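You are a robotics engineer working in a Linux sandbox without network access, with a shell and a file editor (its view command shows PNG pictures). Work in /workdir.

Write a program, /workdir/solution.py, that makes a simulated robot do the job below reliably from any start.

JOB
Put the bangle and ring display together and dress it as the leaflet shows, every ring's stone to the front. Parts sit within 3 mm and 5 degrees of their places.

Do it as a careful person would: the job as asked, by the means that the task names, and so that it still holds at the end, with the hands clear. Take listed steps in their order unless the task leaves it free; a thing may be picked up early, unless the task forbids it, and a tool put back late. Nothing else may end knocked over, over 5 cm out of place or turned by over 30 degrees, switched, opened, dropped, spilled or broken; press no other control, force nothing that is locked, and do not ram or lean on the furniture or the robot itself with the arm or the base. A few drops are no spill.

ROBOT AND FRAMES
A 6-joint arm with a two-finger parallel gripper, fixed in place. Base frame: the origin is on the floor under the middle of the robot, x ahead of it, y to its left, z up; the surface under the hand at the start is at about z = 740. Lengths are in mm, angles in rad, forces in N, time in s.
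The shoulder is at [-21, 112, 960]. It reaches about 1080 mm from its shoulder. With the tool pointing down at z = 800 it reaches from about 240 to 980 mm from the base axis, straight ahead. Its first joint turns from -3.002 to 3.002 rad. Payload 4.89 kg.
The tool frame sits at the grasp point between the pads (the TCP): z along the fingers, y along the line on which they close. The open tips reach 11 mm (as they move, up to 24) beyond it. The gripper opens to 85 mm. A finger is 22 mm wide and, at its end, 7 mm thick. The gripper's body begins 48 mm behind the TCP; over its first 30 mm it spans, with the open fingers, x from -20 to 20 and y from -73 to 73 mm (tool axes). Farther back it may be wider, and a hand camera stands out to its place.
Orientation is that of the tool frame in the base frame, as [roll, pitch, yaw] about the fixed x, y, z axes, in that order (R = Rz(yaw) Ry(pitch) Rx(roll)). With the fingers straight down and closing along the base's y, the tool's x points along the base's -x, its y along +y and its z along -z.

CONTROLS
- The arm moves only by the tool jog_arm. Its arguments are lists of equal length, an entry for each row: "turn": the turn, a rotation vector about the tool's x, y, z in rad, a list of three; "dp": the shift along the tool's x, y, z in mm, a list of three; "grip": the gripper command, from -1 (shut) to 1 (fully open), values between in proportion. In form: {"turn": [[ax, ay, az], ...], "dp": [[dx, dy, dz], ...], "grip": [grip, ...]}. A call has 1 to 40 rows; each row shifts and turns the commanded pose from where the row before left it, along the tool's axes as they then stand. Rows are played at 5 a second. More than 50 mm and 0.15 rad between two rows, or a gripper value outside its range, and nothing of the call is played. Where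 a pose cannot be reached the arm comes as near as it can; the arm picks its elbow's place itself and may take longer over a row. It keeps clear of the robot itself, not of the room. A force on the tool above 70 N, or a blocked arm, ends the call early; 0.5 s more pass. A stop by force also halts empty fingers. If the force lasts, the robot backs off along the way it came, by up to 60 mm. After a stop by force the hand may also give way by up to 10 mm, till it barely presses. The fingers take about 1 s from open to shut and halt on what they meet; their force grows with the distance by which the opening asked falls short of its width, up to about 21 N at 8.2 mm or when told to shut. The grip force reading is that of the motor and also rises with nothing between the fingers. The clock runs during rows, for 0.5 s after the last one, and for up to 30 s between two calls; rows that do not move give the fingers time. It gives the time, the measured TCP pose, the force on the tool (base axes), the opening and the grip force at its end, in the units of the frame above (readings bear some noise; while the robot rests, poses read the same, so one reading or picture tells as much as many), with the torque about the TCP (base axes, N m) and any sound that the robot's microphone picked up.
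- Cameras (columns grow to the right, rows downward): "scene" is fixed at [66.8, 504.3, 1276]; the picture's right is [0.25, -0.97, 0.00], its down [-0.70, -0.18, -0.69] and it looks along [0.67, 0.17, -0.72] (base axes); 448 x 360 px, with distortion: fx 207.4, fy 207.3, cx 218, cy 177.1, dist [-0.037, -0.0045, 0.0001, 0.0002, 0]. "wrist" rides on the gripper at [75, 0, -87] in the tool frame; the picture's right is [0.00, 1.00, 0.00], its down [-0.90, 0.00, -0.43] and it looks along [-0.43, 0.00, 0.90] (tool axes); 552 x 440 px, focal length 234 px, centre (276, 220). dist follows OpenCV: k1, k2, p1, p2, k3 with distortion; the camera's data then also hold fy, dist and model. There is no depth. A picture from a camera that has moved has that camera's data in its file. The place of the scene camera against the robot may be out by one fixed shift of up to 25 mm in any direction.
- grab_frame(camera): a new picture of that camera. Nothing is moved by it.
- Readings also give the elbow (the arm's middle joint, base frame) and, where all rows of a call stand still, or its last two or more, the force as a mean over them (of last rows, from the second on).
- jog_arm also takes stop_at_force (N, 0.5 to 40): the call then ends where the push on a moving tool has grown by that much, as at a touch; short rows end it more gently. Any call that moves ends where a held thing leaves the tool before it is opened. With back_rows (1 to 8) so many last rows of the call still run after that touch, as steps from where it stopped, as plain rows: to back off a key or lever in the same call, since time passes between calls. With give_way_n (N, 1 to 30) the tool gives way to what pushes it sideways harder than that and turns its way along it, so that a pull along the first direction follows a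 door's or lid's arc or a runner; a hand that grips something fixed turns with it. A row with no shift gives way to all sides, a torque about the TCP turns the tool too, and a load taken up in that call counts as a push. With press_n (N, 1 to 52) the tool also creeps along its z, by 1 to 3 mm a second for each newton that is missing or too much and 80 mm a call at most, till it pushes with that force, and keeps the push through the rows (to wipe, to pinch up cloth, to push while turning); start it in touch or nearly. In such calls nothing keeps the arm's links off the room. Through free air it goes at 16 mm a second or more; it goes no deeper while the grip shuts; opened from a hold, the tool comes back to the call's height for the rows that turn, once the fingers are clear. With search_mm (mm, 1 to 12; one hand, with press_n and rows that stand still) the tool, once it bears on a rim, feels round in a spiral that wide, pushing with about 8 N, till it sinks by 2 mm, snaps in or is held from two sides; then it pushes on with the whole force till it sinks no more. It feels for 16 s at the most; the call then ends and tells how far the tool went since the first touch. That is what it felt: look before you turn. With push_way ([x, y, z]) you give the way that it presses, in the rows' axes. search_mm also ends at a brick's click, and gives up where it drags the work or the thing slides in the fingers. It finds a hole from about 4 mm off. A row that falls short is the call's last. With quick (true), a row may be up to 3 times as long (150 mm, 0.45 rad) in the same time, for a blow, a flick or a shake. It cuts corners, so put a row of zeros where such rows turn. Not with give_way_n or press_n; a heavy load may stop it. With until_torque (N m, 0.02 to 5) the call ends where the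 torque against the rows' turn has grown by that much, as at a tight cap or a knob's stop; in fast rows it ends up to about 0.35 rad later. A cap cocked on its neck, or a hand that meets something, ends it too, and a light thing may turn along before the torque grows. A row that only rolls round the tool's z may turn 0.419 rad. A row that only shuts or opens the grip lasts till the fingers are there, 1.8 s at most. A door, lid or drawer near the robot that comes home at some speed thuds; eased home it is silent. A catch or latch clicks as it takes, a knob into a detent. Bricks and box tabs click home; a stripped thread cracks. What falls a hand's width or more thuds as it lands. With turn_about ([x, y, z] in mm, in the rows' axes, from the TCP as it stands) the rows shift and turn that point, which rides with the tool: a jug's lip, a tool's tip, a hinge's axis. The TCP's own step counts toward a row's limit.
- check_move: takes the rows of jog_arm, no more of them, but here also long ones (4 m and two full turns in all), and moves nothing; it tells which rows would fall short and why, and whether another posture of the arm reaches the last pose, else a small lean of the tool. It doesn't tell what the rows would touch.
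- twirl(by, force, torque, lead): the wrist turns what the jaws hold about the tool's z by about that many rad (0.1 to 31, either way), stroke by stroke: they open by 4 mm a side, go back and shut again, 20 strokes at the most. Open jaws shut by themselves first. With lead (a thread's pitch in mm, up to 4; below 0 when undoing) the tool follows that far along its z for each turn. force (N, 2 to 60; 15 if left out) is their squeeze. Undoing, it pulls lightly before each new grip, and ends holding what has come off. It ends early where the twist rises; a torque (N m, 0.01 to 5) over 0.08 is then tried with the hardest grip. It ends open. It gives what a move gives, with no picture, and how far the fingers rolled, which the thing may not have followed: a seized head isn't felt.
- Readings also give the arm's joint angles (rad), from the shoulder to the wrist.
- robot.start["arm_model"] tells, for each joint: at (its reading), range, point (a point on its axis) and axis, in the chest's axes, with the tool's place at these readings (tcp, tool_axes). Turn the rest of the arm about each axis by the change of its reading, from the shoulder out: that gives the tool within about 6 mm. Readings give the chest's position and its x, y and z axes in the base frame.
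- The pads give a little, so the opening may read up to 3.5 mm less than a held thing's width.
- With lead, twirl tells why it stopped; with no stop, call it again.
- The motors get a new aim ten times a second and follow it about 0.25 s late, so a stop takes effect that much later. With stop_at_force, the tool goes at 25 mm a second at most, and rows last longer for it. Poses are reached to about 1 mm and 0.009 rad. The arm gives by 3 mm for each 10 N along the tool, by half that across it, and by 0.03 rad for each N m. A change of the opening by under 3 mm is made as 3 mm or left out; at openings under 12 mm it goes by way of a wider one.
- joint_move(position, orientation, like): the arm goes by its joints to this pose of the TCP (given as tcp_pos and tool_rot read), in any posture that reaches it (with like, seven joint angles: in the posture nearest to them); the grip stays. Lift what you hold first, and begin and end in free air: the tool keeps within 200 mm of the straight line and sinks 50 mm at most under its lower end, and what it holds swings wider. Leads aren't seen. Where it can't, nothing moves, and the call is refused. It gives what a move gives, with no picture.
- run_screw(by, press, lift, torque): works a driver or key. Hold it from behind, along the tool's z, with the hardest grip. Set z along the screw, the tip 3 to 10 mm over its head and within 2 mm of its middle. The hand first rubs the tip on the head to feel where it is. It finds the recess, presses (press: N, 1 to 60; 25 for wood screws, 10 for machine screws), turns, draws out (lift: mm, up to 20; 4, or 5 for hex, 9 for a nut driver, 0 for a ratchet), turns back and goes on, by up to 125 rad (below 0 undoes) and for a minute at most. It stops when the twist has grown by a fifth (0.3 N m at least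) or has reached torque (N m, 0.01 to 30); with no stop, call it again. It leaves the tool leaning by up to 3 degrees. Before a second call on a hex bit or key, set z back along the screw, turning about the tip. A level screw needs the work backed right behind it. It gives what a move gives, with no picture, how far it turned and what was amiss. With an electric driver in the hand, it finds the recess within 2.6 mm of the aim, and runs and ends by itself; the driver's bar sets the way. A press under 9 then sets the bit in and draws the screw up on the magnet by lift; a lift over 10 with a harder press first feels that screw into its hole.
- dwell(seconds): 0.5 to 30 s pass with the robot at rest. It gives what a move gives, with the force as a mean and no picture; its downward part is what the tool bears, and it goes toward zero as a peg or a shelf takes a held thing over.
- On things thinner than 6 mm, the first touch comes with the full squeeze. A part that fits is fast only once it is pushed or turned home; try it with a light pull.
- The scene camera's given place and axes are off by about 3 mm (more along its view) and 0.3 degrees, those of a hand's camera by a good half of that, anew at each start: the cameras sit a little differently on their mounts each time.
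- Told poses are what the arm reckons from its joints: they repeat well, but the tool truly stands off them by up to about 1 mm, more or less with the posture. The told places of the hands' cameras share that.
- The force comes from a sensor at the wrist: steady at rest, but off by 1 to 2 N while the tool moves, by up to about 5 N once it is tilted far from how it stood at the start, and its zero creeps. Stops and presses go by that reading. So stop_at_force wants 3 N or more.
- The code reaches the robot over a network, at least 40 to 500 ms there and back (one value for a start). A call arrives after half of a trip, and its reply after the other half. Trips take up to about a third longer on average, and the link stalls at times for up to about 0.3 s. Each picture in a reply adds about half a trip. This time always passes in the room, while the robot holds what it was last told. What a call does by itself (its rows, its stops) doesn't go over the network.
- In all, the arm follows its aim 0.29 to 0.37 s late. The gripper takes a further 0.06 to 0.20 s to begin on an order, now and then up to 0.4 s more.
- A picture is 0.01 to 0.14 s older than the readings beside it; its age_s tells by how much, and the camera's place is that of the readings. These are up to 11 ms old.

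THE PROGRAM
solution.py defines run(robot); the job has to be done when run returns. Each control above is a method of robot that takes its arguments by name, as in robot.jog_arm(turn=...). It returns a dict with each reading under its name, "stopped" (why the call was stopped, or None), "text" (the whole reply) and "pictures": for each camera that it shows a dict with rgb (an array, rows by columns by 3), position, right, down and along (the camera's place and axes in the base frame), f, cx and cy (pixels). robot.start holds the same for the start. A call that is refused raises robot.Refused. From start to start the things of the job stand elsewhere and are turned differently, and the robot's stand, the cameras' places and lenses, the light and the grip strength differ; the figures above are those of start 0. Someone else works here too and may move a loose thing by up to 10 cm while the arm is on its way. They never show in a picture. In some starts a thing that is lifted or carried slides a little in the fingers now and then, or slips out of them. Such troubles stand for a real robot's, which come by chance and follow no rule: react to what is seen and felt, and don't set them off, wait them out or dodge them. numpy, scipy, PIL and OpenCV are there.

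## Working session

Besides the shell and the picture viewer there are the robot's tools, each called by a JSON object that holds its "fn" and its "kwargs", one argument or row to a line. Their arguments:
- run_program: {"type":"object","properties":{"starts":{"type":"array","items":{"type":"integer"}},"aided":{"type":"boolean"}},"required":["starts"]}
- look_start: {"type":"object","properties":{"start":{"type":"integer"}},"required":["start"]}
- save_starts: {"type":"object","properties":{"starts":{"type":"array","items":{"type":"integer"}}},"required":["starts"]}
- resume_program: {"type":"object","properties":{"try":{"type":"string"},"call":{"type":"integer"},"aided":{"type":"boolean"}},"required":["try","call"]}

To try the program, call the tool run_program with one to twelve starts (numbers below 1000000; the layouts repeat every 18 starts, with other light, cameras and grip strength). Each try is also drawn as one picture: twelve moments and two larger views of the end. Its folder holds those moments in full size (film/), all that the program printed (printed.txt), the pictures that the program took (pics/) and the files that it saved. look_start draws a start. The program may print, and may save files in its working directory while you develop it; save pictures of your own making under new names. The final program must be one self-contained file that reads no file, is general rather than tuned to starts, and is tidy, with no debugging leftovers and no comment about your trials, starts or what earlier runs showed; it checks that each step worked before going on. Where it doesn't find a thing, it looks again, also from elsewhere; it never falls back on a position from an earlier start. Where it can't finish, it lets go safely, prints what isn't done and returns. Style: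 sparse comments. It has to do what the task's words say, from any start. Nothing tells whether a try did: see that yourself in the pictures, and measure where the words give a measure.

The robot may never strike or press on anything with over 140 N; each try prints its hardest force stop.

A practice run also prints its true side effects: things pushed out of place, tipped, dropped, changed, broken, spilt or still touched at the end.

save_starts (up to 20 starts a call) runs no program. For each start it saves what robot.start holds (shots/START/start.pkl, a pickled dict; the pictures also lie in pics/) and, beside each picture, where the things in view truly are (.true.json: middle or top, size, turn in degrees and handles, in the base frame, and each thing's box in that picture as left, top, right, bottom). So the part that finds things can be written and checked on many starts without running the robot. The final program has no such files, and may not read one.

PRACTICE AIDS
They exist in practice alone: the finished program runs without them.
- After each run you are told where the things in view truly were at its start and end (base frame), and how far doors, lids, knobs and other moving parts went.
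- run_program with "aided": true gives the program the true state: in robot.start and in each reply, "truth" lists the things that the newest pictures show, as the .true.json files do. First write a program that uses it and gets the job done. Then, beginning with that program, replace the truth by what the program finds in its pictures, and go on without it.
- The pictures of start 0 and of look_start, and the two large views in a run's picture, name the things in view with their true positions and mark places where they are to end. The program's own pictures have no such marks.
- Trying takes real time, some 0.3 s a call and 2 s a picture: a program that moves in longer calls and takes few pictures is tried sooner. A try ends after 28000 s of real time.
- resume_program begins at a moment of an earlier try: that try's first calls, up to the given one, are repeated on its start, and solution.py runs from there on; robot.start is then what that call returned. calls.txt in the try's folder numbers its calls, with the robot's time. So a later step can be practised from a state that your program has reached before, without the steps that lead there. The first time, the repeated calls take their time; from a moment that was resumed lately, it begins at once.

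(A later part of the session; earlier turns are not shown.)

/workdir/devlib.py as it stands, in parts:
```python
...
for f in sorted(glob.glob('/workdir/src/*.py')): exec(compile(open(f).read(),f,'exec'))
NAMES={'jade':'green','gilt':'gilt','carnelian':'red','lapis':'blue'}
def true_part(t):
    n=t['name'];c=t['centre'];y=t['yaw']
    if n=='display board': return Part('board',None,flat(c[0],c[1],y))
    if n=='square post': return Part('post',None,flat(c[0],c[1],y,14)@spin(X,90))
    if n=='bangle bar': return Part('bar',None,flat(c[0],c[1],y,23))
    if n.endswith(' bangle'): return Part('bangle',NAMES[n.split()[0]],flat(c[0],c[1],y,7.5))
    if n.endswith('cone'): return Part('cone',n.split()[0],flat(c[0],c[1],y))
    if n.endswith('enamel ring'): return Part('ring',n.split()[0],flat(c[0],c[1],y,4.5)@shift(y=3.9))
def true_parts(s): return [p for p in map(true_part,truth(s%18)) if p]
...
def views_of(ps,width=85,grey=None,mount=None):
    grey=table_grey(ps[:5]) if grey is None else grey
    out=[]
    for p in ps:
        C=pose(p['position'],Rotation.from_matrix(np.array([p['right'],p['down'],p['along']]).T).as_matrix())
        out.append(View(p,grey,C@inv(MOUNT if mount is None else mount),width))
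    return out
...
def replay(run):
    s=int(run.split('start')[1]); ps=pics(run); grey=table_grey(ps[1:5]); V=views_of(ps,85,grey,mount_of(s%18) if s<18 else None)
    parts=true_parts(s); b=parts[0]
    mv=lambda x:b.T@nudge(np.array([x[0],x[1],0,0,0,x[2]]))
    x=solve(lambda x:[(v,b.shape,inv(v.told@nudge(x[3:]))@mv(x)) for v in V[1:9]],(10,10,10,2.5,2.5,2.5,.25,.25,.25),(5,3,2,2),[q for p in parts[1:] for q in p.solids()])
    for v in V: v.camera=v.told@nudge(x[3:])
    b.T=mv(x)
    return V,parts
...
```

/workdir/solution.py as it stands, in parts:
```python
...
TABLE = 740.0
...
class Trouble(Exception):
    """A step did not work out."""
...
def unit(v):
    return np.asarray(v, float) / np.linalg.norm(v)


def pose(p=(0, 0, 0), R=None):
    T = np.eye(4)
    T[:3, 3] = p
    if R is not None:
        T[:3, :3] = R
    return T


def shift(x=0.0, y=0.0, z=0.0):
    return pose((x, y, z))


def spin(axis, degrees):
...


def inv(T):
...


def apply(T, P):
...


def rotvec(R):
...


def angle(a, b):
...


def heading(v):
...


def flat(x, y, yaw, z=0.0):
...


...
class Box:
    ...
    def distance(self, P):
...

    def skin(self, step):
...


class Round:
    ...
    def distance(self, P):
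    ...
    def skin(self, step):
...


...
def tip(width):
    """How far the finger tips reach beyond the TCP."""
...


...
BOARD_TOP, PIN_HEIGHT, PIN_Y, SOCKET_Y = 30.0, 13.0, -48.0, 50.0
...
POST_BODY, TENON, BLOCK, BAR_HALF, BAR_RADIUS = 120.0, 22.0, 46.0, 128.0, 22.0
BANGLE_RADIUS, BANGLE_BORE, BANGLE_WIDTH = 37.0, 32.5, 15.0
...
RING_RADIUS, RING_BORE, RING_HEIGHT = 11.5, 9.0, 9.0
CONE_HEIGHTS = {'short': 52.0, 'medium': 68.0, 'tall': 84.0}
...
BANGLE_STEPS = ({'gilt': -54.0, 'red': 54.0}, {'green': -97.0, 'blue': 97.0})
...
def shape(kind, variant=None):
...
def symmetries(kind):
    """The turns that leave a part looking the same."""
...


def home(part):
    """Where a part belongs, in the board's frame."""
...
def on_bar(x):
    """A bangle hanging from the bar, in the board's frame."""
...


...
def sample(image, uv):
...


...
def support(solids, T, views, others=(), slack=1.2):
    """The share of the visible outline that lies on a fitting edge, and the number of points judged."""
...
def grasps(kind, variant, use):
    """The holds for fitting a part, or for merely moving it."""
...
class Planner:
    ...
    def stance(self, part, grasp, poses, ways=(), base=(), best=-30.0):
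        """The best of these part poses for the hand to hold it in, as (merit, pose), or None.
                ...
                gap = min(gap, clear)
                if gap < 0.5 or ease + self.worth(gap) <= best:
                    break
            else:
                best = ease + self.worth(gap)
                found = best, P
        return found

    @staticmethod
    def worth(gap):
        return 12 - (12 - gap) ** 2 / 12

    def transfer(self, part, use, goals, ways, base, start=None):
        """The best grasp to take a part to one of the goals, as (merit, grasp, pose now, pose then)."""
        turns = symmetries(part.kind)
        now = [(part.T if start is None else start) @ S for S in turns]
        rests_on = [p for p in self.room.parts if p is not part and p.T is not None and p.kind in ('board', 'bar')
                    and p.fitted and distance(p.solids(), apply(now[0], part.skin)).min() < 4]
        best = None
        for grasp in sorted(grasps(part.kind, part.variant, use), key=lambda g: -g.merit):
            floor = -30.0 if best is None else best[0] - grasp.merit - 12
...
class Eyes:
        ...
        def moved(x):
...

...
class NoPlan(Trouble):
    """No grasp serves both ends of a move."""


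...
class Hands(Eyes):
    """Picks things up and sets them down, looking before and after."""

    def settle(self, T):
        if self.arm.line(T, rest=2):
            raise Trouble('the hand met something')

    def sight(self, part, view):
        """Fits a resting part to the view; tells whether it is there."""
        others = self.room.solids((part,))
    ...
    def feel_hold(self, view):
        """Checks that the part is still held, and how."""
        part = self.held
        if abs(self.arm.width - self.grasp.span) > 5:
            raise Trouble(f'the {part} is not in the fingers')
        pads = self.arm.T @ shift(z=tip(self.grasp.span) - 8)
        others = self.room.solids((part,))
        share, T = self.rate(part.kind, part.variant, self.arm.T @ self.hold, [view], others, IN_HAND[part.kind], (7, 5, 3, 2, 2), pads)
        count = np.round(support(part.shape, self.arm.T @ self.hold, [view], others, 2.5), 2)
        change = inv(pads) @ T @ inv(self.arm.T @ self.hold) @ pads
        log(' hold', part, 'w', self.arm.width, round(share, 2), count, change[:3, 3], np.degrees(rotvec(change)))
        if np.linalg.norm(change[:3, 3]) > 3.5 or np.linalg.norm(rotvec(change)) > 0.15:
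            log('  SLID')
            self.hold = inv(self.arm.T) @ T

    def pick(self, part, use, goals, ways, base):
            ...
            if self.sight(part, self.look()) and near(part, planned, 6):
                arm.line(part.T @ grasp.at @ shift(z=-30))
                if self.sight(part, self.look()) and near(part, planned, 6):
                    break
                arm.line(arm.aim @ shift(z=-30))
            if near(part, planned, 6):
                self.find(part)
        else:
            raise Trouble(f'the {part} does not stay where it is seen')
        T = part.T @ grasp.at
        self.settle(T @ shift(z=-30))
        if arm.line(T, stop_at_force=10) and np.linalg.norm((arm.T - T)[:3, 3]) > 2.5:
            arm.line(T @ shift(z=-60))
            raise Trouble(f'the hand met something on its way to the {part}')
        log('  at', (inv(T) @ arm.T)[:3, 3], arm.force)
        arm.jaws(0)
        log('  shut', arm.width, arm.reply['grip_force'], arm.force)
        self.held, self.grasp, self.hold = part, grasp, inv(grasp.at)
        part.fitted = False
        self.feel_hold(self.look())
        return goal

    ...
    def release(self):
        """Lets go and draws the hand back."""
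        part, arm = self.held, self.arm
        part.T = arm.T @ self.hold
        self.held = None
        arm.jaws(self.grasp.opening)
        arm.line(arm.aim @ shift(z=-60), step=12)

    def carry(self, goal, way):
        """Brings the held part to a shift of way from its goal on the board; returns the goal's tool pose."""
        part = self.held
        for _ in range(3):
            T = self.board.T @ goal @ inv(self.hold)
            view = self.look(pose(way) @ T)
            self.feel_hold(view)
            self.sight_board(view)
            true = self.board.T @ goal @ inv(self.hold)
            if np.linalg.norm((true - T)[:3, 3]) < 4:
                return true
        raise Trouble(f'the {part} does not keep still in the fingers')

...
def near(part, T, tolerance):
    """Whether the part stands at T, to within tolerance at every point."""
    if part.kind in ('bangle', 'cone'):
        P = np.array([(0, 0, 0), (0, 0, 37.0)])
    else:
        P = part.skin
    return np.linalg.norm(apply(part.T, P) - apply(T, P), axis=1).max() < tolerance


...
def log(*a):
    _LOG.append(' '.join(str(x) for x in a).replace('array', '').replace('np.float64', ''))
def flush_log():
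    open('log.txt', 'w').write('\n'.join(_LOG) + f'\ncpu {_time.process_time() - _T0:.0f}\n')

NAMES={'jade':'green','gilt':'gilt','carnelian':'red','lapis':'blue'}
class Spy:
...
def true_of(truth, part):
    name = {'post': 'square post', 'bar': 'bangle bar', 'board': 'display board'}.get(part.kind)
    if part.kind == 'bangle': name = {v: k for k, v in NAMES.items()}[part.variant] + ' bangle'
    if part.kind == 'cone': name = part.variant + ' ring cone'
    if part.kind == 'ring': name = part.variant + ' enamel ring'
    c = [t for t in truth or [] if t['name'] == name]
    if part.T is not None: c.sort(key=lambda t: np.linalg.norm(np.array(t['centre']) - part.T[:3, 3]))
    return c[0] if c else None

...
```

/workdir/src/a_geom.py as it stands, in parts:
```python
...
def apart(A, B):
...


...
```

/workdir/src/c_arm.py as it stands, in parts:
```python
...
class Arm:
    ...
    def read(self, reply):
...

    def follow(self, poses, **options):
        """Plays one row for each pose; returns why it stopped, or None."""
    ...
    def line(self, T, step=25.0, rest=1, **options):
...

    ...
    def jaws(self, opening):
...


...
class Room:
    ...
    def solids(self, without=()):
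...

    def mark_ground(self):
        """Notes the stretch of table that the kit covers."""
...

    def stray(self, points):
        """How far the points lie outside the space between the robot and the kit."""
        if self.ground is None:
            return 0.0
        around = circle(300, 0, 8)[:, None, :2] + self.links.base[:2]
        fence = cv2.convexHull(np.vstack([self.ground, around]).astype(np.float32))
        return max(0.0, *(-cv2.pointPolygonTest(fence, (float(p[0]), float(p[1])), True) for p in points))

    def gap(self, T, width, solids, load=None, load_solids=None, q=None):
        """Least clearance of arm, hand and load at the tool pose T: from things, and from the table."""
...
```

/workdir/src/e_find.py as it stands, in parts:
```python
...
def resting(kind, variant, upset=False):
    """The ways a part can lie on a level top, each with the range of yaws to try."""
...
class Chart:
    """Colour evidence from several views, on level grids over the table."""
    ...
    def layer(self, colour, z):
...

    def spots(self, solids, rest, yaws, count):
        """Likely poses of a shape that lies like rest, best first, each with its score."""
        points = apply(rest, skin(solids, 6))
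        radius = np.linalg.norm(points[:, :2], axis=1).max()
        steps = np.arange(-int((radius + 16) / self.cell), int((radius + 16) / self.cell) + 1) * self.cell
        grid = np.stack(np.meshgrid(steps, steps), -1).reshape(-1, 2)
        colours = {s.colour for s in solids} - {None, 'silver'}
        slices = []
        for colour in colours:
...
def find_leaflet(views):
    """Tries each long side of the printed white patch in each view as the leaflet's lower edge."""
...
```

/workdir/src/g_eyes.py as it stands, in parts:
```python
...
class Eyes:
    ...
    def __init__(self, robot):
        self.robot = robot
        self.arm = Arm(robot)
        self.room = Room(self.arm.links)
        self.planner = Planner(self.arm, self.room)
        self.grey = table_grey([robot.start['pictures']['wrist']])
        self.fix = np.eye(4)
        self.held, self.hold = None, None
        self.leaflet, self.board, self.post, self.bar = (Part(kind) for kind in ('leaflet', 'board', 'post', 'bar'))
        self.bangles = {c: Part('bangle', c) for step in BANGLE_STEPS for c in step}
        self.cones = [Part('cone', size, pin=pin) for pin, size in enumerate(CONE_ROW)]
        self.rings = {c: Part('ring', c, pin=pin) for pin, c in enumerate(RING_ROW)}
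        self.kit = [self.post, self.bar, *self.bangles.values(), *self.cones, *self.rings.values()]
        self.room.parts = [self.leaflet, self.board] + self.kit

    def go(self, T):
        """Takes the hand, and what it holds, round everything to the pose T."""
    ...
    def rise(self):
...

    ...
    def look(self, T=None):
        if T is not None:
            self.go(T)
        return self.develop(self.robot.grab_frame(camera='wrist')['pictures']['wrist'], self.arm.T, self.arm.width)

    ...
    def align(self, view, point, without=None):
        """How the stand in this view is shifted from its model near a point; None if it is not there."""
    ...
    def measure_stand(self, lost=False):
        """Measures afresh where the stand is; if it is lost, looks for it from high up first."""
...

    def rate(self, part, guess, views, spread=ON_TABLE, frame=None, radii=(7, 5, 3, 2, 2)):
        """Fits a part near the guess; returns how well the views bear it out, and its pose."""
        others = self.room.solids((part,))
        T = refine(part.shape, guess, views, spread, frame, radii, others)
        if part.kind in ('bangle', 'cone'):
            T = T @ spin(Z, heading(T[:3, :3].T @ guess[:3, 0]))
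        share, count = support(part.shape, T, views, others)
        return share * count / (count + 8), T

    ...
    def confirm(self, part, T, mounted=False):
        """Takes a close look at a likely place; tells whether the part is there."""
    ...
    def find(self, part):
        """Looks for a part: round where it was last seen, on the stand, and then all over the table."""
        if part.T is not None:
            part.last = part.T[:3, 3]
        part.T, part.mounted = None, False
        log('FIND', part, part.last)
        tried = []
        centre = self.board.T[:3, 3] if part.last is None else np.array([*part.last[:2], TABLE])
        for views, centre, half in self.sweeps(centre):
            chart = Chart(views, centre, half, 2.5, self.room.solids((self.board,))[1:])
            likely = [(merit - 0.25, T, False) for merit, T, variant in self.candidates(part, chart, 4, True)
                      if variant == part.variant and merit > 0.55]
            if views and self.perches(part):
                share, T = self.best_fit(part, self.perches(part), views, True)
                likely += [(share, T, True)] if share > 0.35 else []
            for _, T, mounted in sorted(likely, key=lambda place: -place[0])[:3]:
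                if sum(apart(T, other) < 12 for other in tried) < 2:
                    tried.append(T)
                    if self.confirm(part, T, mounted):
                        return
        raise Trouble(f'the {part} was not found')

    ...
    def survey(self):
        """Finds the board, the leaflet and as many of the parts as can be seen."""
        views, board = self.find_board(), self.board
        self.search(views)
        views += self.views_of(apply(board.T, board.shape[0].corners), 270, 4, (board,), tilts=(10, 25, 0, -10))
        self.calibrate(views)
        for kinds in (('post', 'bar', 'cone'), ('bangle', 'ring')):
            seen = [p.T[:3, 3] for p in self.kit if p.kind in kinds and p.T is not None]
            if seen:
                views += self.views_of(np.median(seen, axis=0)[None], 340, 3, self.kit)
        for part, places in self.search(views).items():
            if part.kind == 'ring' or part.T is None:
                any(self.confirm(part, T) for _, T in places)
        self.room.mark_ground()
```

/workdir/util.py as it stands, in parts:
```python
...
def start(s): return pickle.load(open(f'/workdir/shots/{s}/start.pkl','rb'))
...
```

```bash
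cd /workdir && cat > src/h_hands.py <<'EOF'


# ---------------------------------------------------------------- handling

# How freely a part may turn between the pads, about the tool's axes.
IN_HAND = {'post': (0, 4, 0), 'bar': (0, 4, 0), 'bangle': (2, 8, 2), 'cone': (0.3, 5, 0.3), 'ring': (0.5, 3, 10)}


class NoPlan(Trouble):
    """No grasp serves both ends of a move."""


class Hands(Eyes):
    """Picks things up and sets them down, looking before and after."""

    def settle(self, T, **options):
        stopped = self.arm.line(T, rest=2, **options)
        if stopped:
            raise Trouble(f'the hand was stopped: {stopped}')

    def holding(self):
        return self.held is not None and abs(self.arm.width - self.grasp.span) < 5

    def feel_hold(self, view):
        """Checks that the part is still held, and measures how."""
        part, arm = self.held, self.arm
        if not self.holding():
            raise Trouble(f'the {part} is not in the fingers')
        now, pads = arm.T @ self.hold, arm.T @ shift(z=tip(self.grasp.span) - 8)
        ray = unit((apply(self.hold, part.skin.mean(0)) - arm.mount[:3, 3]) * (1, 0, 1))
        across = np.vstack([np.diag((0, 0.3, 0, *IN_HAND[part.kind])), (*2 * np.cross(Y, ray), 0, 0, 0)])
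        free = np.vstack([across, (*3 * ray, 0, 0, 0)])
        # One view tells depth badly, so a part counts as slid that way only if it then fits clearly better.
        fits = [self.rate(part, now, [view], across, pads), self.rate(part, now, [view], free, pads)]
        if max(share for share, _ in fits) < 0.55:
            slides = [pads @ shift(x, 0, z) @ spin(Y, turn) @ inv(pads) @ now
                      for x, z, turn in itertools.product(range(-10, 11, 5), range(-10, 16, 5), range(-24, 25, 12))]
            slides.sort(key=lambda T: -support(part.shape, T, [view], self.room.solids(), 2.5)[0])
            fits.append(max((self.rate(part, T, [view], free, pads) for T in slides[:3]), key=lambda fit: fit[0]))
        share, T = fits[int(np.argmax([fit[0] - cost for fit, cost in zip(fits, (0, 0.1, 0.2))]))]
        log(' hold', part, 'w', arm.width, np.round([f[0] for f in fits], 2), (inv(pads) @ T @ inv(now) @ pads)[:3, 3], np.degrees(rotvec(inv(pads) @ T @ inv(now) @ pads)))
        if share > 0.5:
            self.hold = inv(arm.T) @ T

    def approach(self, part, grasp):
        """Brings the open hand before the part, looking twice; tells whether the part lies as planned."""
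        arm, planned = self.arm, part.T
        if grasp.opening < arm.width - 2:
            arm.jaws(grasp.opening)
        self.go(planned @ grasp.at @ shift(z=-60))
        if grasp.opening >= arm.width - 2:
            arm.jaws(grasp.opening)
        for back in (60, 30):
            if back == 30:
                self.settle(part.T @ grasp.at @ shift(z=-back))
            seen = self.sight(part, [self.look()])
            if not (seen and near(part, planned, 5)):
                self.settle(planned @ grasp.at @ shift(z=-60))
                if not seen:
                    self.lose(part, planned)
                    raise Trouble(f'the {part} is not where it was')
                return False
        return True

    def pick(self, part, use, goals, ways, base):
        """Takes hold of the part in a way that suits one of the goals, and returns that goal."""
        arm = self.arm
        for _ in range(4):
            plan = self.planner.transfer(part, use, goals, ways, base)
            if plan is None:
                raise NoPlan(f'no grasp suits the {part}')
            _, grasp, part.T, goal = plan
            log('pick', part, use, round(plan[0], 1), 'tilt', round(angle((part.T @ grasp.at)[:3, 2], -Z)), round(angle((goal @ grasp.at)[:3, 2], -Z)))
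            if self.approach(part, grasp):
                break
        else:
            raise Trouble(f'the {part} does not stay where it is seen')
        T = part.T @ grasp.at
        self.settle(T @ shift(z=-30))
        if arm.line(T, stop_at_force=10) and apart(arm.T, T) > 2.5:
            arm.line(T @ shift(z=-60))
            self.lose(part, part.T)
            raise Trouble(f'the hand met something on its way to the {part}')
        log('  at', (inv(T) @ arm.T)[:3, 3], arm.force)
        arm.jaws(0)
        # The pads centre the part between them and square it to their faces.
        off = inv(arm.T) @ T
        self.hold = shift(off[0, 3], 0, off[2, 3]) @ spin(Y, np.degrees(rotvec(off)[1])) @ inv(grasp.at)
        self.held, self.grasp = part, grasp
        self.lose(part, part.T)
        if not self.holding():
            raise Trouble(f'the fingers missed the {part}')
        return goal

    def lift(self, height=25.0):
        self.settle(shift(z=height) @ self.arm.aim, step=8)
        self.feel_hold(self.look())

    def release(self, mounted):
        """Lets go and draws the hand back."""
        part, arm = self.held, self.arm
        part.T, part.mounted, self.held = arm.T @ self.hold, mounted, None
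        arm.jaws(self.grasp.opening)
        arm.follow([arm.aim @ shift(z=-back) for back in (2, 6, 12, 20, 30, 42, 54, 60, 60)])

    def free_spots(self, part):
        """Resting poses on bare table within the kit's ground, handiest first."""
        rest, yaws = resting(part.kind, part.variant)[0]
        things, base = self.room.solids((part,)), self.arm.links.base
        now = self.arm.T[:3, 3] if part.T is None else part.T[:3, 3]
        spots = []
        for x, y in self.chart.xy[::8, ::8].reshape(-1, 2):
            for yaw in range(0, max(yaws, 1), 45):
                T = flat(x, y, yaw) @ rest
                P = apply(T, part.skin[::7])
                if self.room.on_ground(P) and self.chart.bare(P) > 25 and distance(things, P).min() > 45:
                    reach = np.linalg.norm((T[:3, 3] - base)[:2])
                    spots.append((abs(reach - 600) + 0.4 * np.linalg.norm(T[:3, 3] - now), T))
        return [T for _, T in sorted(spots, key=lambda spot: spot[0])]

    def set_down(self, goal):
        part, arm = self.held, self.arm
        self.feel_hold(self.look(shift(z=25) @ goal @ inv(self.hold)))
        T = goal @ inv(self.hold)
        self.settle(shift(z=8) @ T)
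        arm.line(shift(z=-3) @ T, step=2, stop_at_force=4)
        self.release(False)
        part.T = pose((part.T - goal)[:3, 3] * (1, 1, 0)) @ goal

    def put_aside(self):
        """Sets the held part down wherever the present hold allows."""
        part, grasp = self.held, copy.copy(self.grasp)
        grasp.at = inv(self.hold)
        spots = self.free_spots(part)
        for i in range(0, min(len(spots), 60), 6):
            found = self.planner.stance(part, grasp, [T @ S for T in spots[i:i + 6] for S in symmetries(part.kind)], [25 * Z])
            if found is not None:
                return self.set_down(found[1])
        raise Trouble(f'there is no place to put the {part} down')

    def take(self, part, use, goal, way, base):
        """Picks the part up for a goal on the board, by way of a handier place if need be; returns the goal."""
        for _ in range(3):
            goals, ways = [self.board.T @ goal], [self.board.T[:3, :3] @ way]
            try:
                return inv(self.board.T) @ self.pick(part, use, goals, ways, base)
            except NoPlan:
                spots = (T for T in self.free_spots(part)[:80] if self.planner.transfer(part, use, goals, ways, base, T))
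                there = self.pick(part, 'move', list(itertools.islice(spots, 12)), [25 * Z], [])
                self.lift()
                self.set_down(there)
        raise NoPlan(f'no grasp suits the {part}')

    def aim_at(self, goal):
        """Looks at the held part and the stand; returns the tool pose for the goal, or None if the stand has moved."""
        view = self.look()
        self.feel_hold(view)
        D = self.align(view, (self.board.T @ goal)[:3, 3])
        return None if D is None else D @ self.board.T @ goal @ inv(self.hold)

    def carry(self, goal, way):
        """Brings the held part to a shift of way from its goal on the board; returns the goal's tool pose."""
        for _ in range(4):
            planned = self.board.T @ goal @ inv(self.hold)
            if min(self.room.gap(planned, self.arm.width, self.room.solids())) < -2:
                raise Trouble(f'the {self.held} cannot be fitted as it is held')
            self.go(pose(self.board.T[:3, :3] @ way) @ planned)
            T = self.aim_at(goal)
            if T is None:
                self.measure_stand(lost=True)
            elif apart(T, planned) < 6:
                return T
        raise Trouble(f'the {self.held} cannot be lined up')

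    def plug(self, T, lead, force, search):
        """Lowers the held part onto its tenon or pin, lead deep, to the tool pose T; tells whether it went home."""
        arm = self.arm

        def push(force):
            arm.line(shift(z=-force / 3 - 3) @ T, step=3, stop_at_force=force)
            log('  push', force, (arm.T - T)[:3, 3], arm.force)
            return (arm.T - T)[2, 3]

        self.settle(shift(z=lead + 5) @ T)
        if push(6) > lead / 2 and self.holding():
            arm.follow([arm.aim] * 2, press_n=12, search_mm=search, push_way=(arm.aim[:3, :3].T @ -Z).tolist())
            log('  search', arm.reply['stopped'], (arm.T - T)[:3, 3], arm.force)
        T = pose((arm.T - T)[:3, 3] * (1, 1, 0)) @ T
        return self.holding() and (arm.T - T)[2, 3] < lead - 4 and push(force) < 3

    def free_hand(self):
        """After a mishap: draws the hand clear, and puts down what it still holds."""
        part, arm = self.held, self.arm
        if part is None:
            return
        if not self.holding():
            self.release(False)
            self.lose(part, part.T)
            return
        x, y, z = (inv(self.board.T @ home(self.bar)) @ arm.T @ self.hold)[:3, 3]
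        if part.kind == 'bangle' and abs(x) < BAR_HALF + 12 and np.hypot(y, z) < 16:
            if abs(x) < BAR_HALF - 8:
                return self.release(True)
            self.settle(pose(self.board.T[:3, 0] * np.sign(x) * 30) @ arm.aim, step=8)
        else:
            load = apply(arm.T @ self.hold, part.skin)
            height = next((h for h in range(0, 70, 10) if distance(self.room.solids(), load + h * Z).min() > 9), 30)
            self.settle(shift(z=height) @ arm.aim, step=8)
        self.feel_hold(self.look())
        self.put_aside()


def near(part, T, tolerance):
    """Whether the part stands at T, to within tolerance at every point."""
    P = np.array([(0, 0, 0), (0, 0, 37.0)]) if part.kind in ('bangle', 'cone') else part.skin
    return np.linalg.norm(apply(part.T, P) - apply(T, P), axis=1).max() < tolerance
EOF
cat > src/i_job.py <<'EOF'


# ---------------------------------------------------------------- the job

HOOK = BAR_HALF - 18
LIFTED = BANGLE_BORE - BAR_RADIUS - 1.5

# The measured miss, in mm and degrees, up to which a part is left as it is.
GOOD = {'post': (3, 3.5), 'bar': (3, 3.5), 'cone': (3, 4), 'bangle': (1.7, 3), 'ring': (2.2, 2.5)}


def along_bar(x):
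    """The shift that takes a hanging bangle from x to just off the nearer end of the bar."""
    return np.array([np.sign(x) * (BAR_HALF + 22) - x, 0, LIFTED])


class Job(Hands):
    def fit_plugged(self, part):
        lead, force = (PIN_HEIGHT, 15) if part.kind == 'cone' else (TENON, 25)
        way = (lead + 12) * Z
        goal = self.take(part, 'fit', home(part), way, [self.post if part is self.bar else self.board])
        self.lift()
        for search in (4, 7):
            T = self.carry(goal, way)
            if self.plug(T, lead, force, search):
                self.release(True)
                part.T = self.board.T @ goal
                return
            self.lift(T[2, 3] + way[2] - self.arm.T[2, 3])
        raise Trouble(f'the {part} does not go in')

    def hookable(self, part, x):
        """Whether a bangle fresh from the table can be hung on the bar at x."""
        poses = [self.board.T @ on_bar(x) @ S for S in symmetries('bangle')]
        ways = [self.board.T[:3, :3] @ along_bar(x)]
        return any(self.planner.stance(part, grasp, poses, ways) for grasp in grasps('bangle', part.variant, 'hang'))

    def hang(self, goal, T):
        """Slides the held bangle along the bar to the tool pose T, and lets it down."""
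        arm = self.arm
        self.settle(shift(z=LIFTED) @ T, stop_at_force=6)
        seen = self.aim_at(goal)
        T = T if seen is None else seen
        self.settle(shift(z=6) @ T)
        arm.line(shift(z=-1) @ T, step=1.5, stop_at_force=3)
        log('  hung', arm.reply['stopped'], (arm.T - T)[:3, 3], arm.force)
        self.release(True)

    def fit_bangle(self, part):
        """Hangs a bangle on an end of the bar, takes it afresh from above and brings it to its place."""
        x = home(part)[0, 3]
        if not part.mounted:
            end = np.sign(x) * HOOK if self.hookable(part, np.sign(x) * HOOK) else -np.sign(x) * HOOK
            goal = self.take(part, 'hang', on_bar(end), along_bar(end), [])
            self.lift()
            self.hang(goal, self.carry(goal, along_bar(end)))
        now = (inv(self.board.T) @ part.T)[0, 3]
        way = LIFTED * Z if now * x > 0 else along_bar(x)
        goal = inv(self.board.T) @ self.pick(part, 'fit', [self.board.T @ home(part)], [self.board.T[:3, :3] @ way], [])
        self.lift(LIFTED)
        if now * x > 0:
            self.hang(goal, self.board.T @ goal @ inv(self.hold))
        else:
            self.settle(pose(self.board.T[:3, 0] * along_bar(now)[0]) @ self.arm.aim, stop_at_force=6)
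            self.hang(goal, self.carry(goal, way))

    def fit_ring(self, part):
        arm, cone = self.arm, self.cones[part.pin]
        lead = BOARD_TOP + CONE_HEIGHTS[cone.variant] + RING_HEIGHT / 2 - home(part)[2, 3]
        way, clear = (lead + 8) * Z, 55 if part.mounted else 25
        goal = self.take(part, 'fit', home(part), way, [cone])
        self.lift(clear)
        T = self.carry(goal, way)
        self.settle(shift(z=lead + 5) @ T)
        arm.line(shift(z=-6) @ T, step=3, stop_at_force=6)
        log('  seated', arm.reply['stopped'], (arm.T - T)[:3, 3], arm.force)
        if (arm.T - T)[2, 3] > 8 or not self.holding():
            raise Trouble(f'the {part} does not go down on its cone')
        self.release(True)

    def miss(self, part, views):
        """How far from its place the views show a part, in mm and degrees; None if they do not show it."""
        aligned = []
        for view in views:
            D = self.align(view, part.T[:3, 3], part)
            if D is not None:
                aligned.append(copy.copy(view))
                aligned[-1].camera = inv(D) @ view.camera
        if not aligned or not self.sight(part, aligned):
            return None
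        seen, place = part.T, self.board.T @ home(part)
        if part.kind in ('bangle', 'cone'):
            turn = min(angle(seen[:3, 2], (place @ S)[:3, 2]) for S in symmetries(part.kind))
        else:
            turn = min(np.degrees(np.linalg.norm(rotvec(inv(place @ S) @ seen))) for S in symmetries(part.kind))
        log(' MISS', part, (inv(self.board.T) @ seen - home(part))[:3, 3], round(turn, 1))
        return np.array([apart(seen, place), turn])

    def facing(self, points, span, count, ignore, tilts):
        """Pictures taken square to the row of pins, from the front where the arm can."""
        square = heading(self.board.T[:3, 1])
        for yaws in ([square + 180 + d for d in (0, 15, -15, 30, -30)], range(0, 360, 20)):
            views = self.views_of(points, span, count, ignore, yaws=yaws, tilts=tilts)
            if views:
                return views
        return []

    def inspect(self, part, lenience):
        """Tells whether a part that sits on the stand is in its place."""
        before = inv(self.board.T) @ part.T
        for doubt in (False, True):
            if doubt:
                self.measure_stand(lost=True)
            points = apply(part.T, part.skin)
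            span = 135 + 0.5 * np.linalg.norm(np.ptp(points, axis=0))
            miss = self.miss(part, self.facing(points, span, 1 + doubt, (part,), (10, 0, 25, -10, 40)))
            if miss is not None:
                good = np.all(miss < lenience * np.array(GOOD[part.kind]))
                if good and part.kind in ('post', 'bar', 'cone'):
                    part.T = self.board.T @ min((home(part) @ S for S in symmetries(part.kind)),
                                                key=lambda T: np.abs(T - before).sum())
                return good
        self.lose(part, part.T)
        raise Trouble(f'the {part} is not seen on the stand')

    def see_to(self, part):
        """Fits a part and checks it, as often as it takes within reason."""
        fit = {'bangle': self.fit_bangle, 'ring': self.fit_ring}.get(part.kind, self.fit_plugged)
        fits = 0
        for _ in range(12):
            try:
                self.free_hand()
                if part.T is None:
                    self.find(part)
                if part.mounted and self.inspect(part, 1 + 0.2 * min(max(fits - 1, 0), 3)):
                    return
                fit(part)
                fits += 1
            except (Trouble, self.robot.Refused) as why:
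                print(f'{part}: {why}')
                log('TROUBLE', part, why)
        raise Trouble(f'the {part} could not be put in its place')

    def steps(self):
        """The parts in the leaflet's order."""
        yield self.post
        yield self.bar
        for step in BANGLE_STEPS:
            # A bangle that has to be hooked on at the other end goes first, while that end is free.
            yield from sorted((self.bangles[c] for c in step),
                              key=lambda part: self.hookable(part, np.sign(home(part)[0, 3]) * HOOK))
        yield from self.cones
        yield from self.rings.values()

    def build(self):
        self.survey()
        for part in self.steps():
            self.see_to(part)
            self.done.append(part)
        self.rise()
EOF
python - <<'EOF'
def sub(f,a,b,n=1):
    s=open(f).read(); assert s.count(a)>=1,(f,a); open(f,'w').write(s.replace(a,b) if n==0 else s.replace(a,b,n))
f='/workdir/src/g_eyes.py'
sub(f,"""        self.held, self.hold = None, None
""","""        self.held = self.hold = self.grasp = self.chart = None
        self.done = []
""")
sub(f,"""        if part.T is not None:
            part.last = part.T[:3, 3]
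        part.T, part.mounted = None, False
        log('FIND'""","""        log('FIND'""")
sub(f,"""    def rate(self, part""","""    @staticmethod
    def lose(part, last):
        part.T, part.mounted, part.last = None, False, last[:3, 3]

    def rate(self, part""")
sub(f,"""                any(self.confirm(part, T) for _, T in places)
        self.room.mark_ground()
""","""                any(self.confirm(part, T) for _, T in places)
        self.room.mark_ground()
        self.chart = Chart(views, board.T[:3, 3], 620, 5)
""")
sub('/workdir/src/c_arm.py',"""    def stray(self""","""    def on_ground(self, points):
        return all(cv2.pointPolygonTest(self.ground, (float(x), float(y)), False) > 0 for x, y, _ in points)

    def stray(self""")
sub('/workdir/src/e_find.py',"""    def spots(self""","""    def bare(self, points):
        \"\"\"How far the points keep from all that is not bare table.\"\"\"
        if 'room' not in self.layers:
            empty = (self.layer('bare', TABLE) > 0.6).astype(np.uint8)
            self.layers['room'] = cv2.distanceTransform(empty, cv2.DIST_L2, 3) * self.cell
        return sample(self.layers['room'], (points[:, :2] - self.xy[0, 0]) / self.cell).min()

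    def spots(self""")
EOF
cat > h_log.py <<'EOF'


import time as _time
np.set_printoptions(suppress=True, linewidth=220, precision=2)
_T0 = _time.process_time()
_LOG = []
def log(*a):
    _LOG.append(' '.join(str(x) for x in a).replace('array', '').replace('np.float64', ''))
def flush_log():
    open('log.txt', 'w').write('\n'.join(_LOG) + f'\ncpu {_time.process_time() - _T0:.0f}\n')

import pickle as _pickle
NAMES={'jade':'green','gilt':'gilt','carnelian':'red','lapis':'blue'}
class Spy:
    """Records the state of the job at each picture."""
    def __init__(self, robot):
        self._r = robot; self.start = robot.start; self.Refused = robot.Refused; self.truth = robot.start.get('truth'); self.n = 0
        self.job = None; self.shots = {}; self.all_truth = {}
    def __getattr__(self, name):
        def call(**k):
            r = getattr(self._r, name)(**k)
            self.n += 1
            if name == 'grab_frame':
                J = self.job
                self.truth = r.get('truth'); _LOG.append(f'#{self.n}')
                for t in self.truth or []: self.all_truth[t['name']] = t
                self.shots[self.n] = dict(tool=J.arm.T, width=J.arm.width, fix=J.fix, grey=J.grey, truth=self.truth, hold=J.hold, time=J.arm.reply['time_s'],
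                    held=None if J.held is None else J.room.parts.index(J.held), parts=[(p.T, p.mounted) for p in J.room.parts])
            elif r.get('sound') or 'heard' in r['text'] or 'sound' in r['text']:
                log('   SOUND', r.get('sound'), r['text'][-200:])
            return r
        return call
    def save(self):
        _pickle.dump(self.shots, open('shots.pkl', 'wb'))

def true_of(truth, part):
    name = {'post': 'square post', 'bar': 'bangle bar', 'board': 'display board'}.get(part.kind)
    if part.kind == 'bangle': name = {v: k for k, v in NAMES.items()}[part.variant] + ' bangle'
    if part.kind == 'cone': name = part.variant + ' ring cone'
    if part.kind == 'ring': name = part.variant + ' enamel ring'
    c = [t for t in truth or [] if t['name'] == name]
    if part.T is not None: c.sort(key=lambda t: np.linalg.norm(np.array(t['centre']) - part.T[:3, 3]))
    return c[0] if c else None

class Logged(Job):
    def miss(self, part, views):
        m = Job.miss(self, part, views)
        t = true_of(self.robot.truth, part)
        if t: log(' TRUE', part, apply(inv(self.board.T), t['centre']) - home(part)[:3, 3], round((t['yaw'] - heading(self.board.T[:3, 0]) + 180) % 360 - 180, 1), t.get('tilt'))
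        return m

def harness(robot, cls, body):
    import traceback
    robot = Spy(robot)
    J = robot.job = cls(robot)
    try:
        body(J)
    except Exception:
        print(traceback.format_exc()[-600:])
    flush_log(); robot.save()
EOF
cat > h_rings.py <<'EOF'

class Rings(Logged):
    def sight(self, part, views, needed=0.4):
        ok = Job.sight(self, part, views, needed)
        t = true_of(self.robot.truth, part)
        if part.kind == 'ring' and t and not part.mounted:
            T = flat(*t['centre'][:2], t['yaw'], 4.5) @ shift(y=3.9)
            E = inv(T) @ part.T
            flip = E[2, 2] < 0
            yaw = heading((E @ spin(Y, 180 * flip))[:3, 0])
            log('   vs truth', E[:2, 3], round(yaw, 1))
            if apart(T, part.T) < 12 and (not ok or abs(yaw) > 8):
                log('   HELPED'); part.T = T @ spin(Y, 180 * flip); return True
        return ok
    def steps(self):
        for r in self.rings.values():
            t = self.robot.all_truth.get(r.variant + ' enamel ring')
            if t and (r.T is None or np.linalg.norm(r.T[:3, 3] - t['centre']) > 10):
                log('SURVEY MISSED', r); r.T = flat(*t['centre'][:2], t['yaw'], 4.5) @ shift(y=3.9)
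        yield from self.cones
        yield from self.rings.values()
    def see_to(self, part):
        fit = {'ring': self.fit_ring}.get(part.kind, self.fit_plugged)
        for i in range(2):
            try:
                self.free_hand()
                if part.T is None: self.find(part)
                fit(part)
                self.inspect(part, 1)
                return
            except Trouble as why:
                log('TROUBLE', part, why)

def run(robot):
    harness(robot, Rings, lambda J: J.build())
EOF
cat src/*.py h_log.py h_rings.py > solution.py && python -m pyflakes solution.py 2>&1 | head
cat > t_surv.py <<'EOF'
from devlib import *
np.set_printoptions(suppress=True,linewidth=200,precision=2)
import sys
class Fake:
    def __init__(s,n): s.start=start(n); s.Refused=ValueError
def log(*a): pass
for run in sys.argv[1:]:
    n=int(run.split('start')[1]); V,ps=replay(run); J=Job(Fake(n)); J.board.T=ps[0].T; J.leaflet.T=find_leaflet(V[:5])
    t=time.time(); pl=J.search(V[1:15]); print(run,time.time()-t)
    for p in J.kit:
        c=[np.linalg.norm(q.T[:3,3]-p.T[:3,3]) for q in ps if str(q)==str(p)] if p.T is not None else []
        print('  ',p,np.round(min(c,default=-1),1),[round(m,2) for m,_ in pl[p]],end=';')
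    J.chart=Chart(V[1:15],J.board.T[:3,3],620,5); t=time.time(); s=J.free_spots(J.bar); print('\n spots',len(s),time.time()-t)
    cv2.imwrite('v/m.png',cv2.resize(np.hstack([J.chart.layer('bare',TABLE)*255,J.chart.layers['room']*2]),None,fx=2,fy=2))
EOF
python t_surv.py 011_start2
```

```text
python3.13: No module named pyflakes
 candidates medium cone [(1.34, array([482., 624.]), 'short'), (1.33, array([410., 684.]), 'short'), (1.33, array([ 43., 732.]), 'medium'), (1.32, array([202., 609.]), 'medium'), (1.31, array([258., 853.]), 'tall'), (0.56, array([226., 751.]), 'short'), (0.45, array([238., 734.]), 'medium'), (0.45, array([273., 682.]), 'short'), (0.42, array([467., 137.]), 'short')]
 candidates post [(1.66, array([253., 711.]), None), (0.77, array([244., 724.]), None), (0.63, array([274., 681.]), None)]
 candidates bar [(1.47, array([461., 786.]), None), (0.77, array([451., 801.]), None), (0.49, array([474., 793.]), None), (0.47, array([443., 774.]), None)]
 candidates gilt bangle [(1.82, array([660., 243.]), 'gilt')]
 candidates red bangle [(1.8, array([717., 322.]), 'red')]
 candidates green bangle [(1.67, array([638., 393.]), 'green')]
 candidates blue bangle [(1.53, array([555., 316.]), 'blue')]
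 candidates orange ring [(0.7, array([470., 139.]), 'orange'), (0.43, array([-250.,  589.]), 'orange'), (0.37, array([281.,  52.]), 'orange'), (0.37, array([252.,  83.]), 'orange')]
 candidates blue ring [(0.9, array([346., 223.]), 'blue')]
 candidates purple ring [(1.11, array([535., 594.]), 'purple'), (0.86, array([ 14., 874.]), 'purple'), (0.41, array([  3., 888.]), 'purple'), (0.25, array([514., 586.]), 'purple')]
 candidates green ring [(0.97, array([458., 220.]), 'green'), (0.91, array([ 64., 934.]), 'green'), (0.81, array([ 16., 983.]), 'green'), (0.73, array([  5., 999.]), 'green'), (0.44, array([ 68., 925.]), 'green')]
 candidates pink ring [(1.31, array([553., 154.]), 'pink'), (0.87, array([-96., 881.]), 'pink'), (0.47, array([-111.,  892.]), 'pink'), (0.39, array([534., 163.]), 'pink'), (0.3, array([541., 134.]), 'pink')]
011_start2 12.746417760848999
   post 1.3 [1.66, 0.77, 0.63];   bar 1.9 [1.47, 0.77, 0.49, 0.47];   gilt bangle 0.9 [1.82];   red bangle 1.2 [1.8];   green bangle 0.3 [1.67];   blue bangle 0.6 [1.53];   short cone 0.8 [1.34, 1.33, 0.56, 0.45];   medium cone 2.0 [1.33, 1.32, 0.45];   tall cone 0.5 [1.31];   medium cone 0.8 [1.32, 0.45];   short cone 1.0 [1.33, 0.56, 0.45];   orange ring 1.8 [0.7];   blue ring 1.5 [0.9];   purple ring 1.2 [1.11, 0.86];   green ring 2.2 [0.97, 0.91, 0.81, 0.73];   pink ring -1 [1.31, 0.87, 0.47];
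 spots 0 0.34488749504089355[ WARN:0@19.880] global loadsave.cpp:1063 imwrite_ Unsupported depth image for selected encoder is fallbacked to CV_8U.
```

View /workdir/v/m.png

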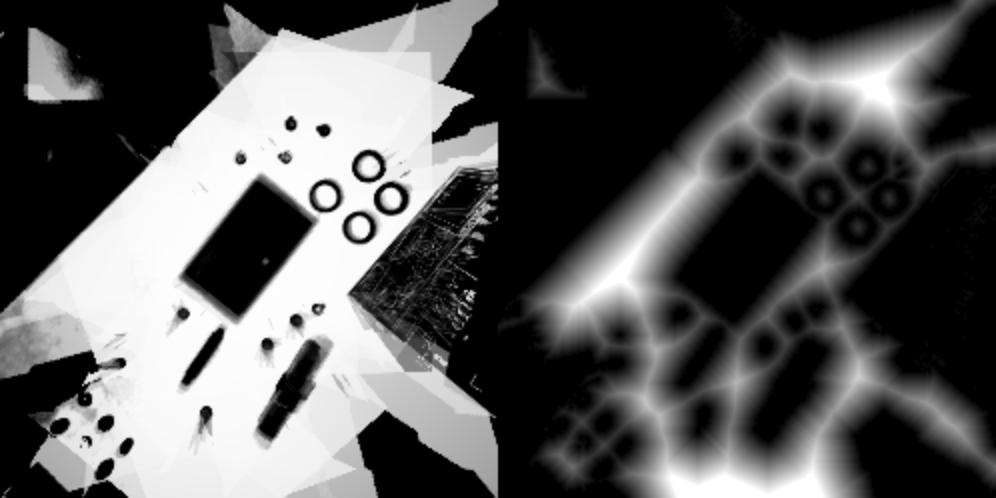

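```bash
cd /workdir && python - <<'EOF'
def sub(f,a,b,n=1):
    s=open(f).read(); assert s.count(a)>=1,(f,a); open(f,'w').write(s.replace(a,b) if n==0 else s.replace(a,b,n))
s=open('src/e_find.py').read()
a=s.index('    def bare(self'); b=s.index('    def spots(self')
s=s[:a]+'''    def bare(self, solids):
        """Points on the table, each with its distance from all but bare table and these solids."""
        cells = np.concatenate([self.xy, np.full(self.xy.shape[:2] + (1,), TABLE + 10)], 2)
        under = distance(solids, cells.reshape(-1, 3)).reshape(cells.shape[:2]) < 30
        empty = ((self.layer('bare', TABLE) > 0.6) | under).astype(np.uint8)
        return cv2.distanceTransform(empty, cv2.DIST_L2, 3) * self.cell

'''.replace('Points on the table, each with its distance','The distance of each cell')+'''    def cells(self, points):
        return (points[:, :2] - self.xy[0, 0]) / self.cell

'''+s[b:]
open('src/e_find.py','w').write(s)
sub('src/g_eyes.py',"""        self.chart = Chart(views, board.T[:3, 3], 620, 5)
""","""        solids = [s for p in self.kit if p.T is not None for s in p.solids()]
        self.chart = Chart(views, board.T[:3, 3], 620, 5, solids)
        self.bare = self.chart.bare(solids)
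""")
sub('src/g_eyes.py',"self.grasp = self.chart = None","self.grasp = self.chart = self.bare = None")
sub('src/c_arm.py',"(float(x), float(y)), False) > 0 for","(float(x), float(y)), True) > -40 for")
sub('src/h_hands.py',"""                if self.room.on_ground(P) and self.chart.bare(P) > 25 and distance(things, P).min() > 45:
                    reach = np.linalg.norm((T[:3, 3] - base)[:2])
                    spots.append((abs(reach - 600) + 0.4 * np.linalg.norm(T[:3, 3] - now), T))""","""                if sample(self.bare, self.chart.cells(P)).min() > 25 and self.room.on_ground(P):
                    room, reach = distance(things, P).min(), np.linalg.norm((T[:3, 3] - base)[:2])
                    if room > 22:
                        spots.append((abs(reach - 620) + 0.4 * np.linalg.norm(T[:3, 3] - now) - 5 * room, T))""")
sub('src/h_hands.py',"self.chart.xy[::8, ::8]","self.chart.xy[::6, ::6]")
sub('t_surv.py',"J.chart=Chart(V[1:15],J.board.T[:3,3],620,5);","sol=[s for p in J.kit if p.T is not None for s in p.solids()]; J.chart=Chart(V[1:15],J.board.T[:3,3],620,5,sol); J.bare=J.chart.bare(sol); J.post.T=None;")
sub('t_surv.py',"J.chart.layers['room']","J.bare")
sub('t_surv.py',"def log(*a): pass","import devlib; devlib.log=lambda *a:None")
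EOF
python t_surv.py 011_start2 2>&1 | tail -1; cat src/*.py h_log.py h_rings.py > solution.py
```

```text
 spots 69 0.5203518867492676
```

{"fn": "run_program", "kwargs": {
  "starts": [3,5],
  "aided": true
}}

```text
start 3: the program ran to its end; ended at 482 s after 229 calls; force stops 0; side effects: none; picture: runs/012_start3/film.png
truly, at the start (base frame, mm): display board middle [423.0, 440.0, 761.0], turned -45.0 degrees; square post middle [249.0, 699.0, 754.0], turned 30.0 degrees; bangle bar middle [534.0, 633.0, 763.0], turned -84.0 degrees; jade bangle middle [686.0, 375.0, 747.0], turned -54.0 degrees; gilt bangle middle [693.0, 212.0, 747.0], turned -62.0 degrees; carnelian bangle middle [762.0, 295.0, 747.0], turned -43.0 degrees; lapis bangle middle [614.0, 282.0, 747.0], turned -57.0 degrees; short ring cone middle [336.0, 256.0, 766.0], turned 74.0 degrees; orange enamel ring middle [702.0, 103.0, 744.0], turned -4.0 degrees; medium ring cone middle [398.0, 814.0, 774.0], turned 97.0 degrees; blue enamel ring middle [397.0, 205.0, 744.0], turned -99.0 degrees; tall ring cone middle [71.0, 627.0, 782.0], turned 111.0 degrees; purple enamel ring middle [608.0, 507.0, 744.0], turned 138.0 degrees; medium ring cone middle [266.0, 558.0, 774.0], turned -28.0 degrees; green enamel ring middle [509.0, 209.0, 744.0], turned -63.0 degrees; short ring cone middle [191.0, 490.0, 766.0], turned 104.0 degrees
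truly, at the end (base frame, mm): display board middle [423.0, 440.0, 761.0], turned -45.0 degrees; square post middle [249.0, 699.0, 754.0], turned 30.0 degrees; bangle bar middle [534.0, 633.0, 763.0], turned -84.0 degrees; jade bangle middle [686.0, 375.0, 747.0], turned -54.0 degrees; gilt bangle middle [693.0, 212.0, 747.0], turned -62.0 degrees; carnelian bangle middle [762.0, 295.0, 747.0], turned -43.0 degrees; lapis bangle middle [614.0, 282.0, 747.0], turned -57.0 degrees; short ring cone middle [310.0, 485.0, 796.0], turned 104.0 degrees; orange enamel ring middle [307.0, 483.0, 804.0], turned -45.0 degrees; medium ring cone middle [349.0, 445.0, 804.0], turned 126.0 degrees; blue enamel ring middle [346.0, 443.0, 810.0], turned -45.0 degrees; tall ring cone middle [389.0, 406.0, 812.0], turned 61.0 degrees; purple enamel ring middle [386.0, 403.0, 817.0], turned -45.0 degrees; medium ring cone middle [428.0, 366.0, 804.0], turned -103.0 degrees; green enamel ring middle [426.0, 364.0, 810.0], turned -44.0 degrees; short ring cone middle [468.0, 327.0, 796.0], turned 55.0 degrees

start 5: the program ran to its end; ended at 437 s after 200 calls; force stops 1, the hardest at 70 N; side effects: ring cone is still touched; picture: runs/012_start5/film.png
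truly, at the start (base frame, mm): display board middle [292.0, 414.0, 761.0], turned 56.0 degrees; square post middle [119.0, 717.0, 754.0], turned 65.0 degrees; bangle bar middle [471.0, 692.0, 763.0], turned 12.0 degrees; jade bangle middle [644.0, 455.0, 747.0], turned -60.0 degrees; gilt bangle middle [608.0, 277.0, 747.0], turned -132.0 degrees; carnelian bangle middle [728.0, 304.0, 747.0], turned -66.0 degrees; lapis bangle middle [562.0, 377.0, 747.0], turned -45.0 degrees; short ring cone middle [72.0, 477.0, 766.0], turned 166.0 degrees; orange enamel ring middle [494.0, 98.0, 744.0], turned -9.0 degrees; medium ring cone middle [115.0, 554.0, 774.0], turned 52.0 degrees; blue enamel ring middle [435.0, 261.0, 744.0], turned -46.0 degrees; tall ring cone middle [53.0, 681.0, 782.0], turned 45.0 degrees; purple enamel ring middle [482.0, 398.0, 744.0], turned 27.0 degrees; medium ring cone middle [246.0, 581.0, 774.0], turned 107.0 degrees; green enamel ring middle [499.0, 336.0, 744.0], turned -156.0 degrees; short ring cone middle [194.0, 527.0, 766.0], turned 20.0 degrees
truly, at the end (base frame, mm): display board middle [260.0, 368.0, 761.0], turned 56.0 degrees; square post middle [119.0, 717.0, 754.0], turned 65.0 degrees; bangle bar middle [471.0, 692.0, 763.0], turned 12.0 degrees; jade bangle middle [644.0, 455.0, 747.0], turned -60.0 degrees; gilt bangle middle [608.0, 277.0, 747.0], turned -132.0 degrees; carnelian bangle middle [728.0, 304.0, 747.0], turned -66.0 degrees; lapis bangle middle [562.0, 377.0, 747.0], turned -45.0 degrees; short ring cone middle [211.0, 603.0, 1095.0], turned 114.0 degrees; orange enamel ring middle [494.0, 98.0, 744.0], turned -9.0 degrees; medium ring cone middle [362.0, 433.0, 804.0], turned 19.0 degrees; blue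 enamel ring middle [435.0, 261.0, 744.0], turned -46.0 degrees; tall ring cone middle [331.0, 387.0, 812.0], turned -169.0 degrees; purple enamel ring middle [482.0, 398.0, 744.0], turned 27.0 degrees; medium ring cone middle [299.0, 341.0, 804.0], turned 57.0 degrees; green enamel ring middle [499.0, 336.0, 744.0], turned -156.0 degrees; short ring cone middle [268.0, 295.0, 796.0], turned 16.0 degrees
```

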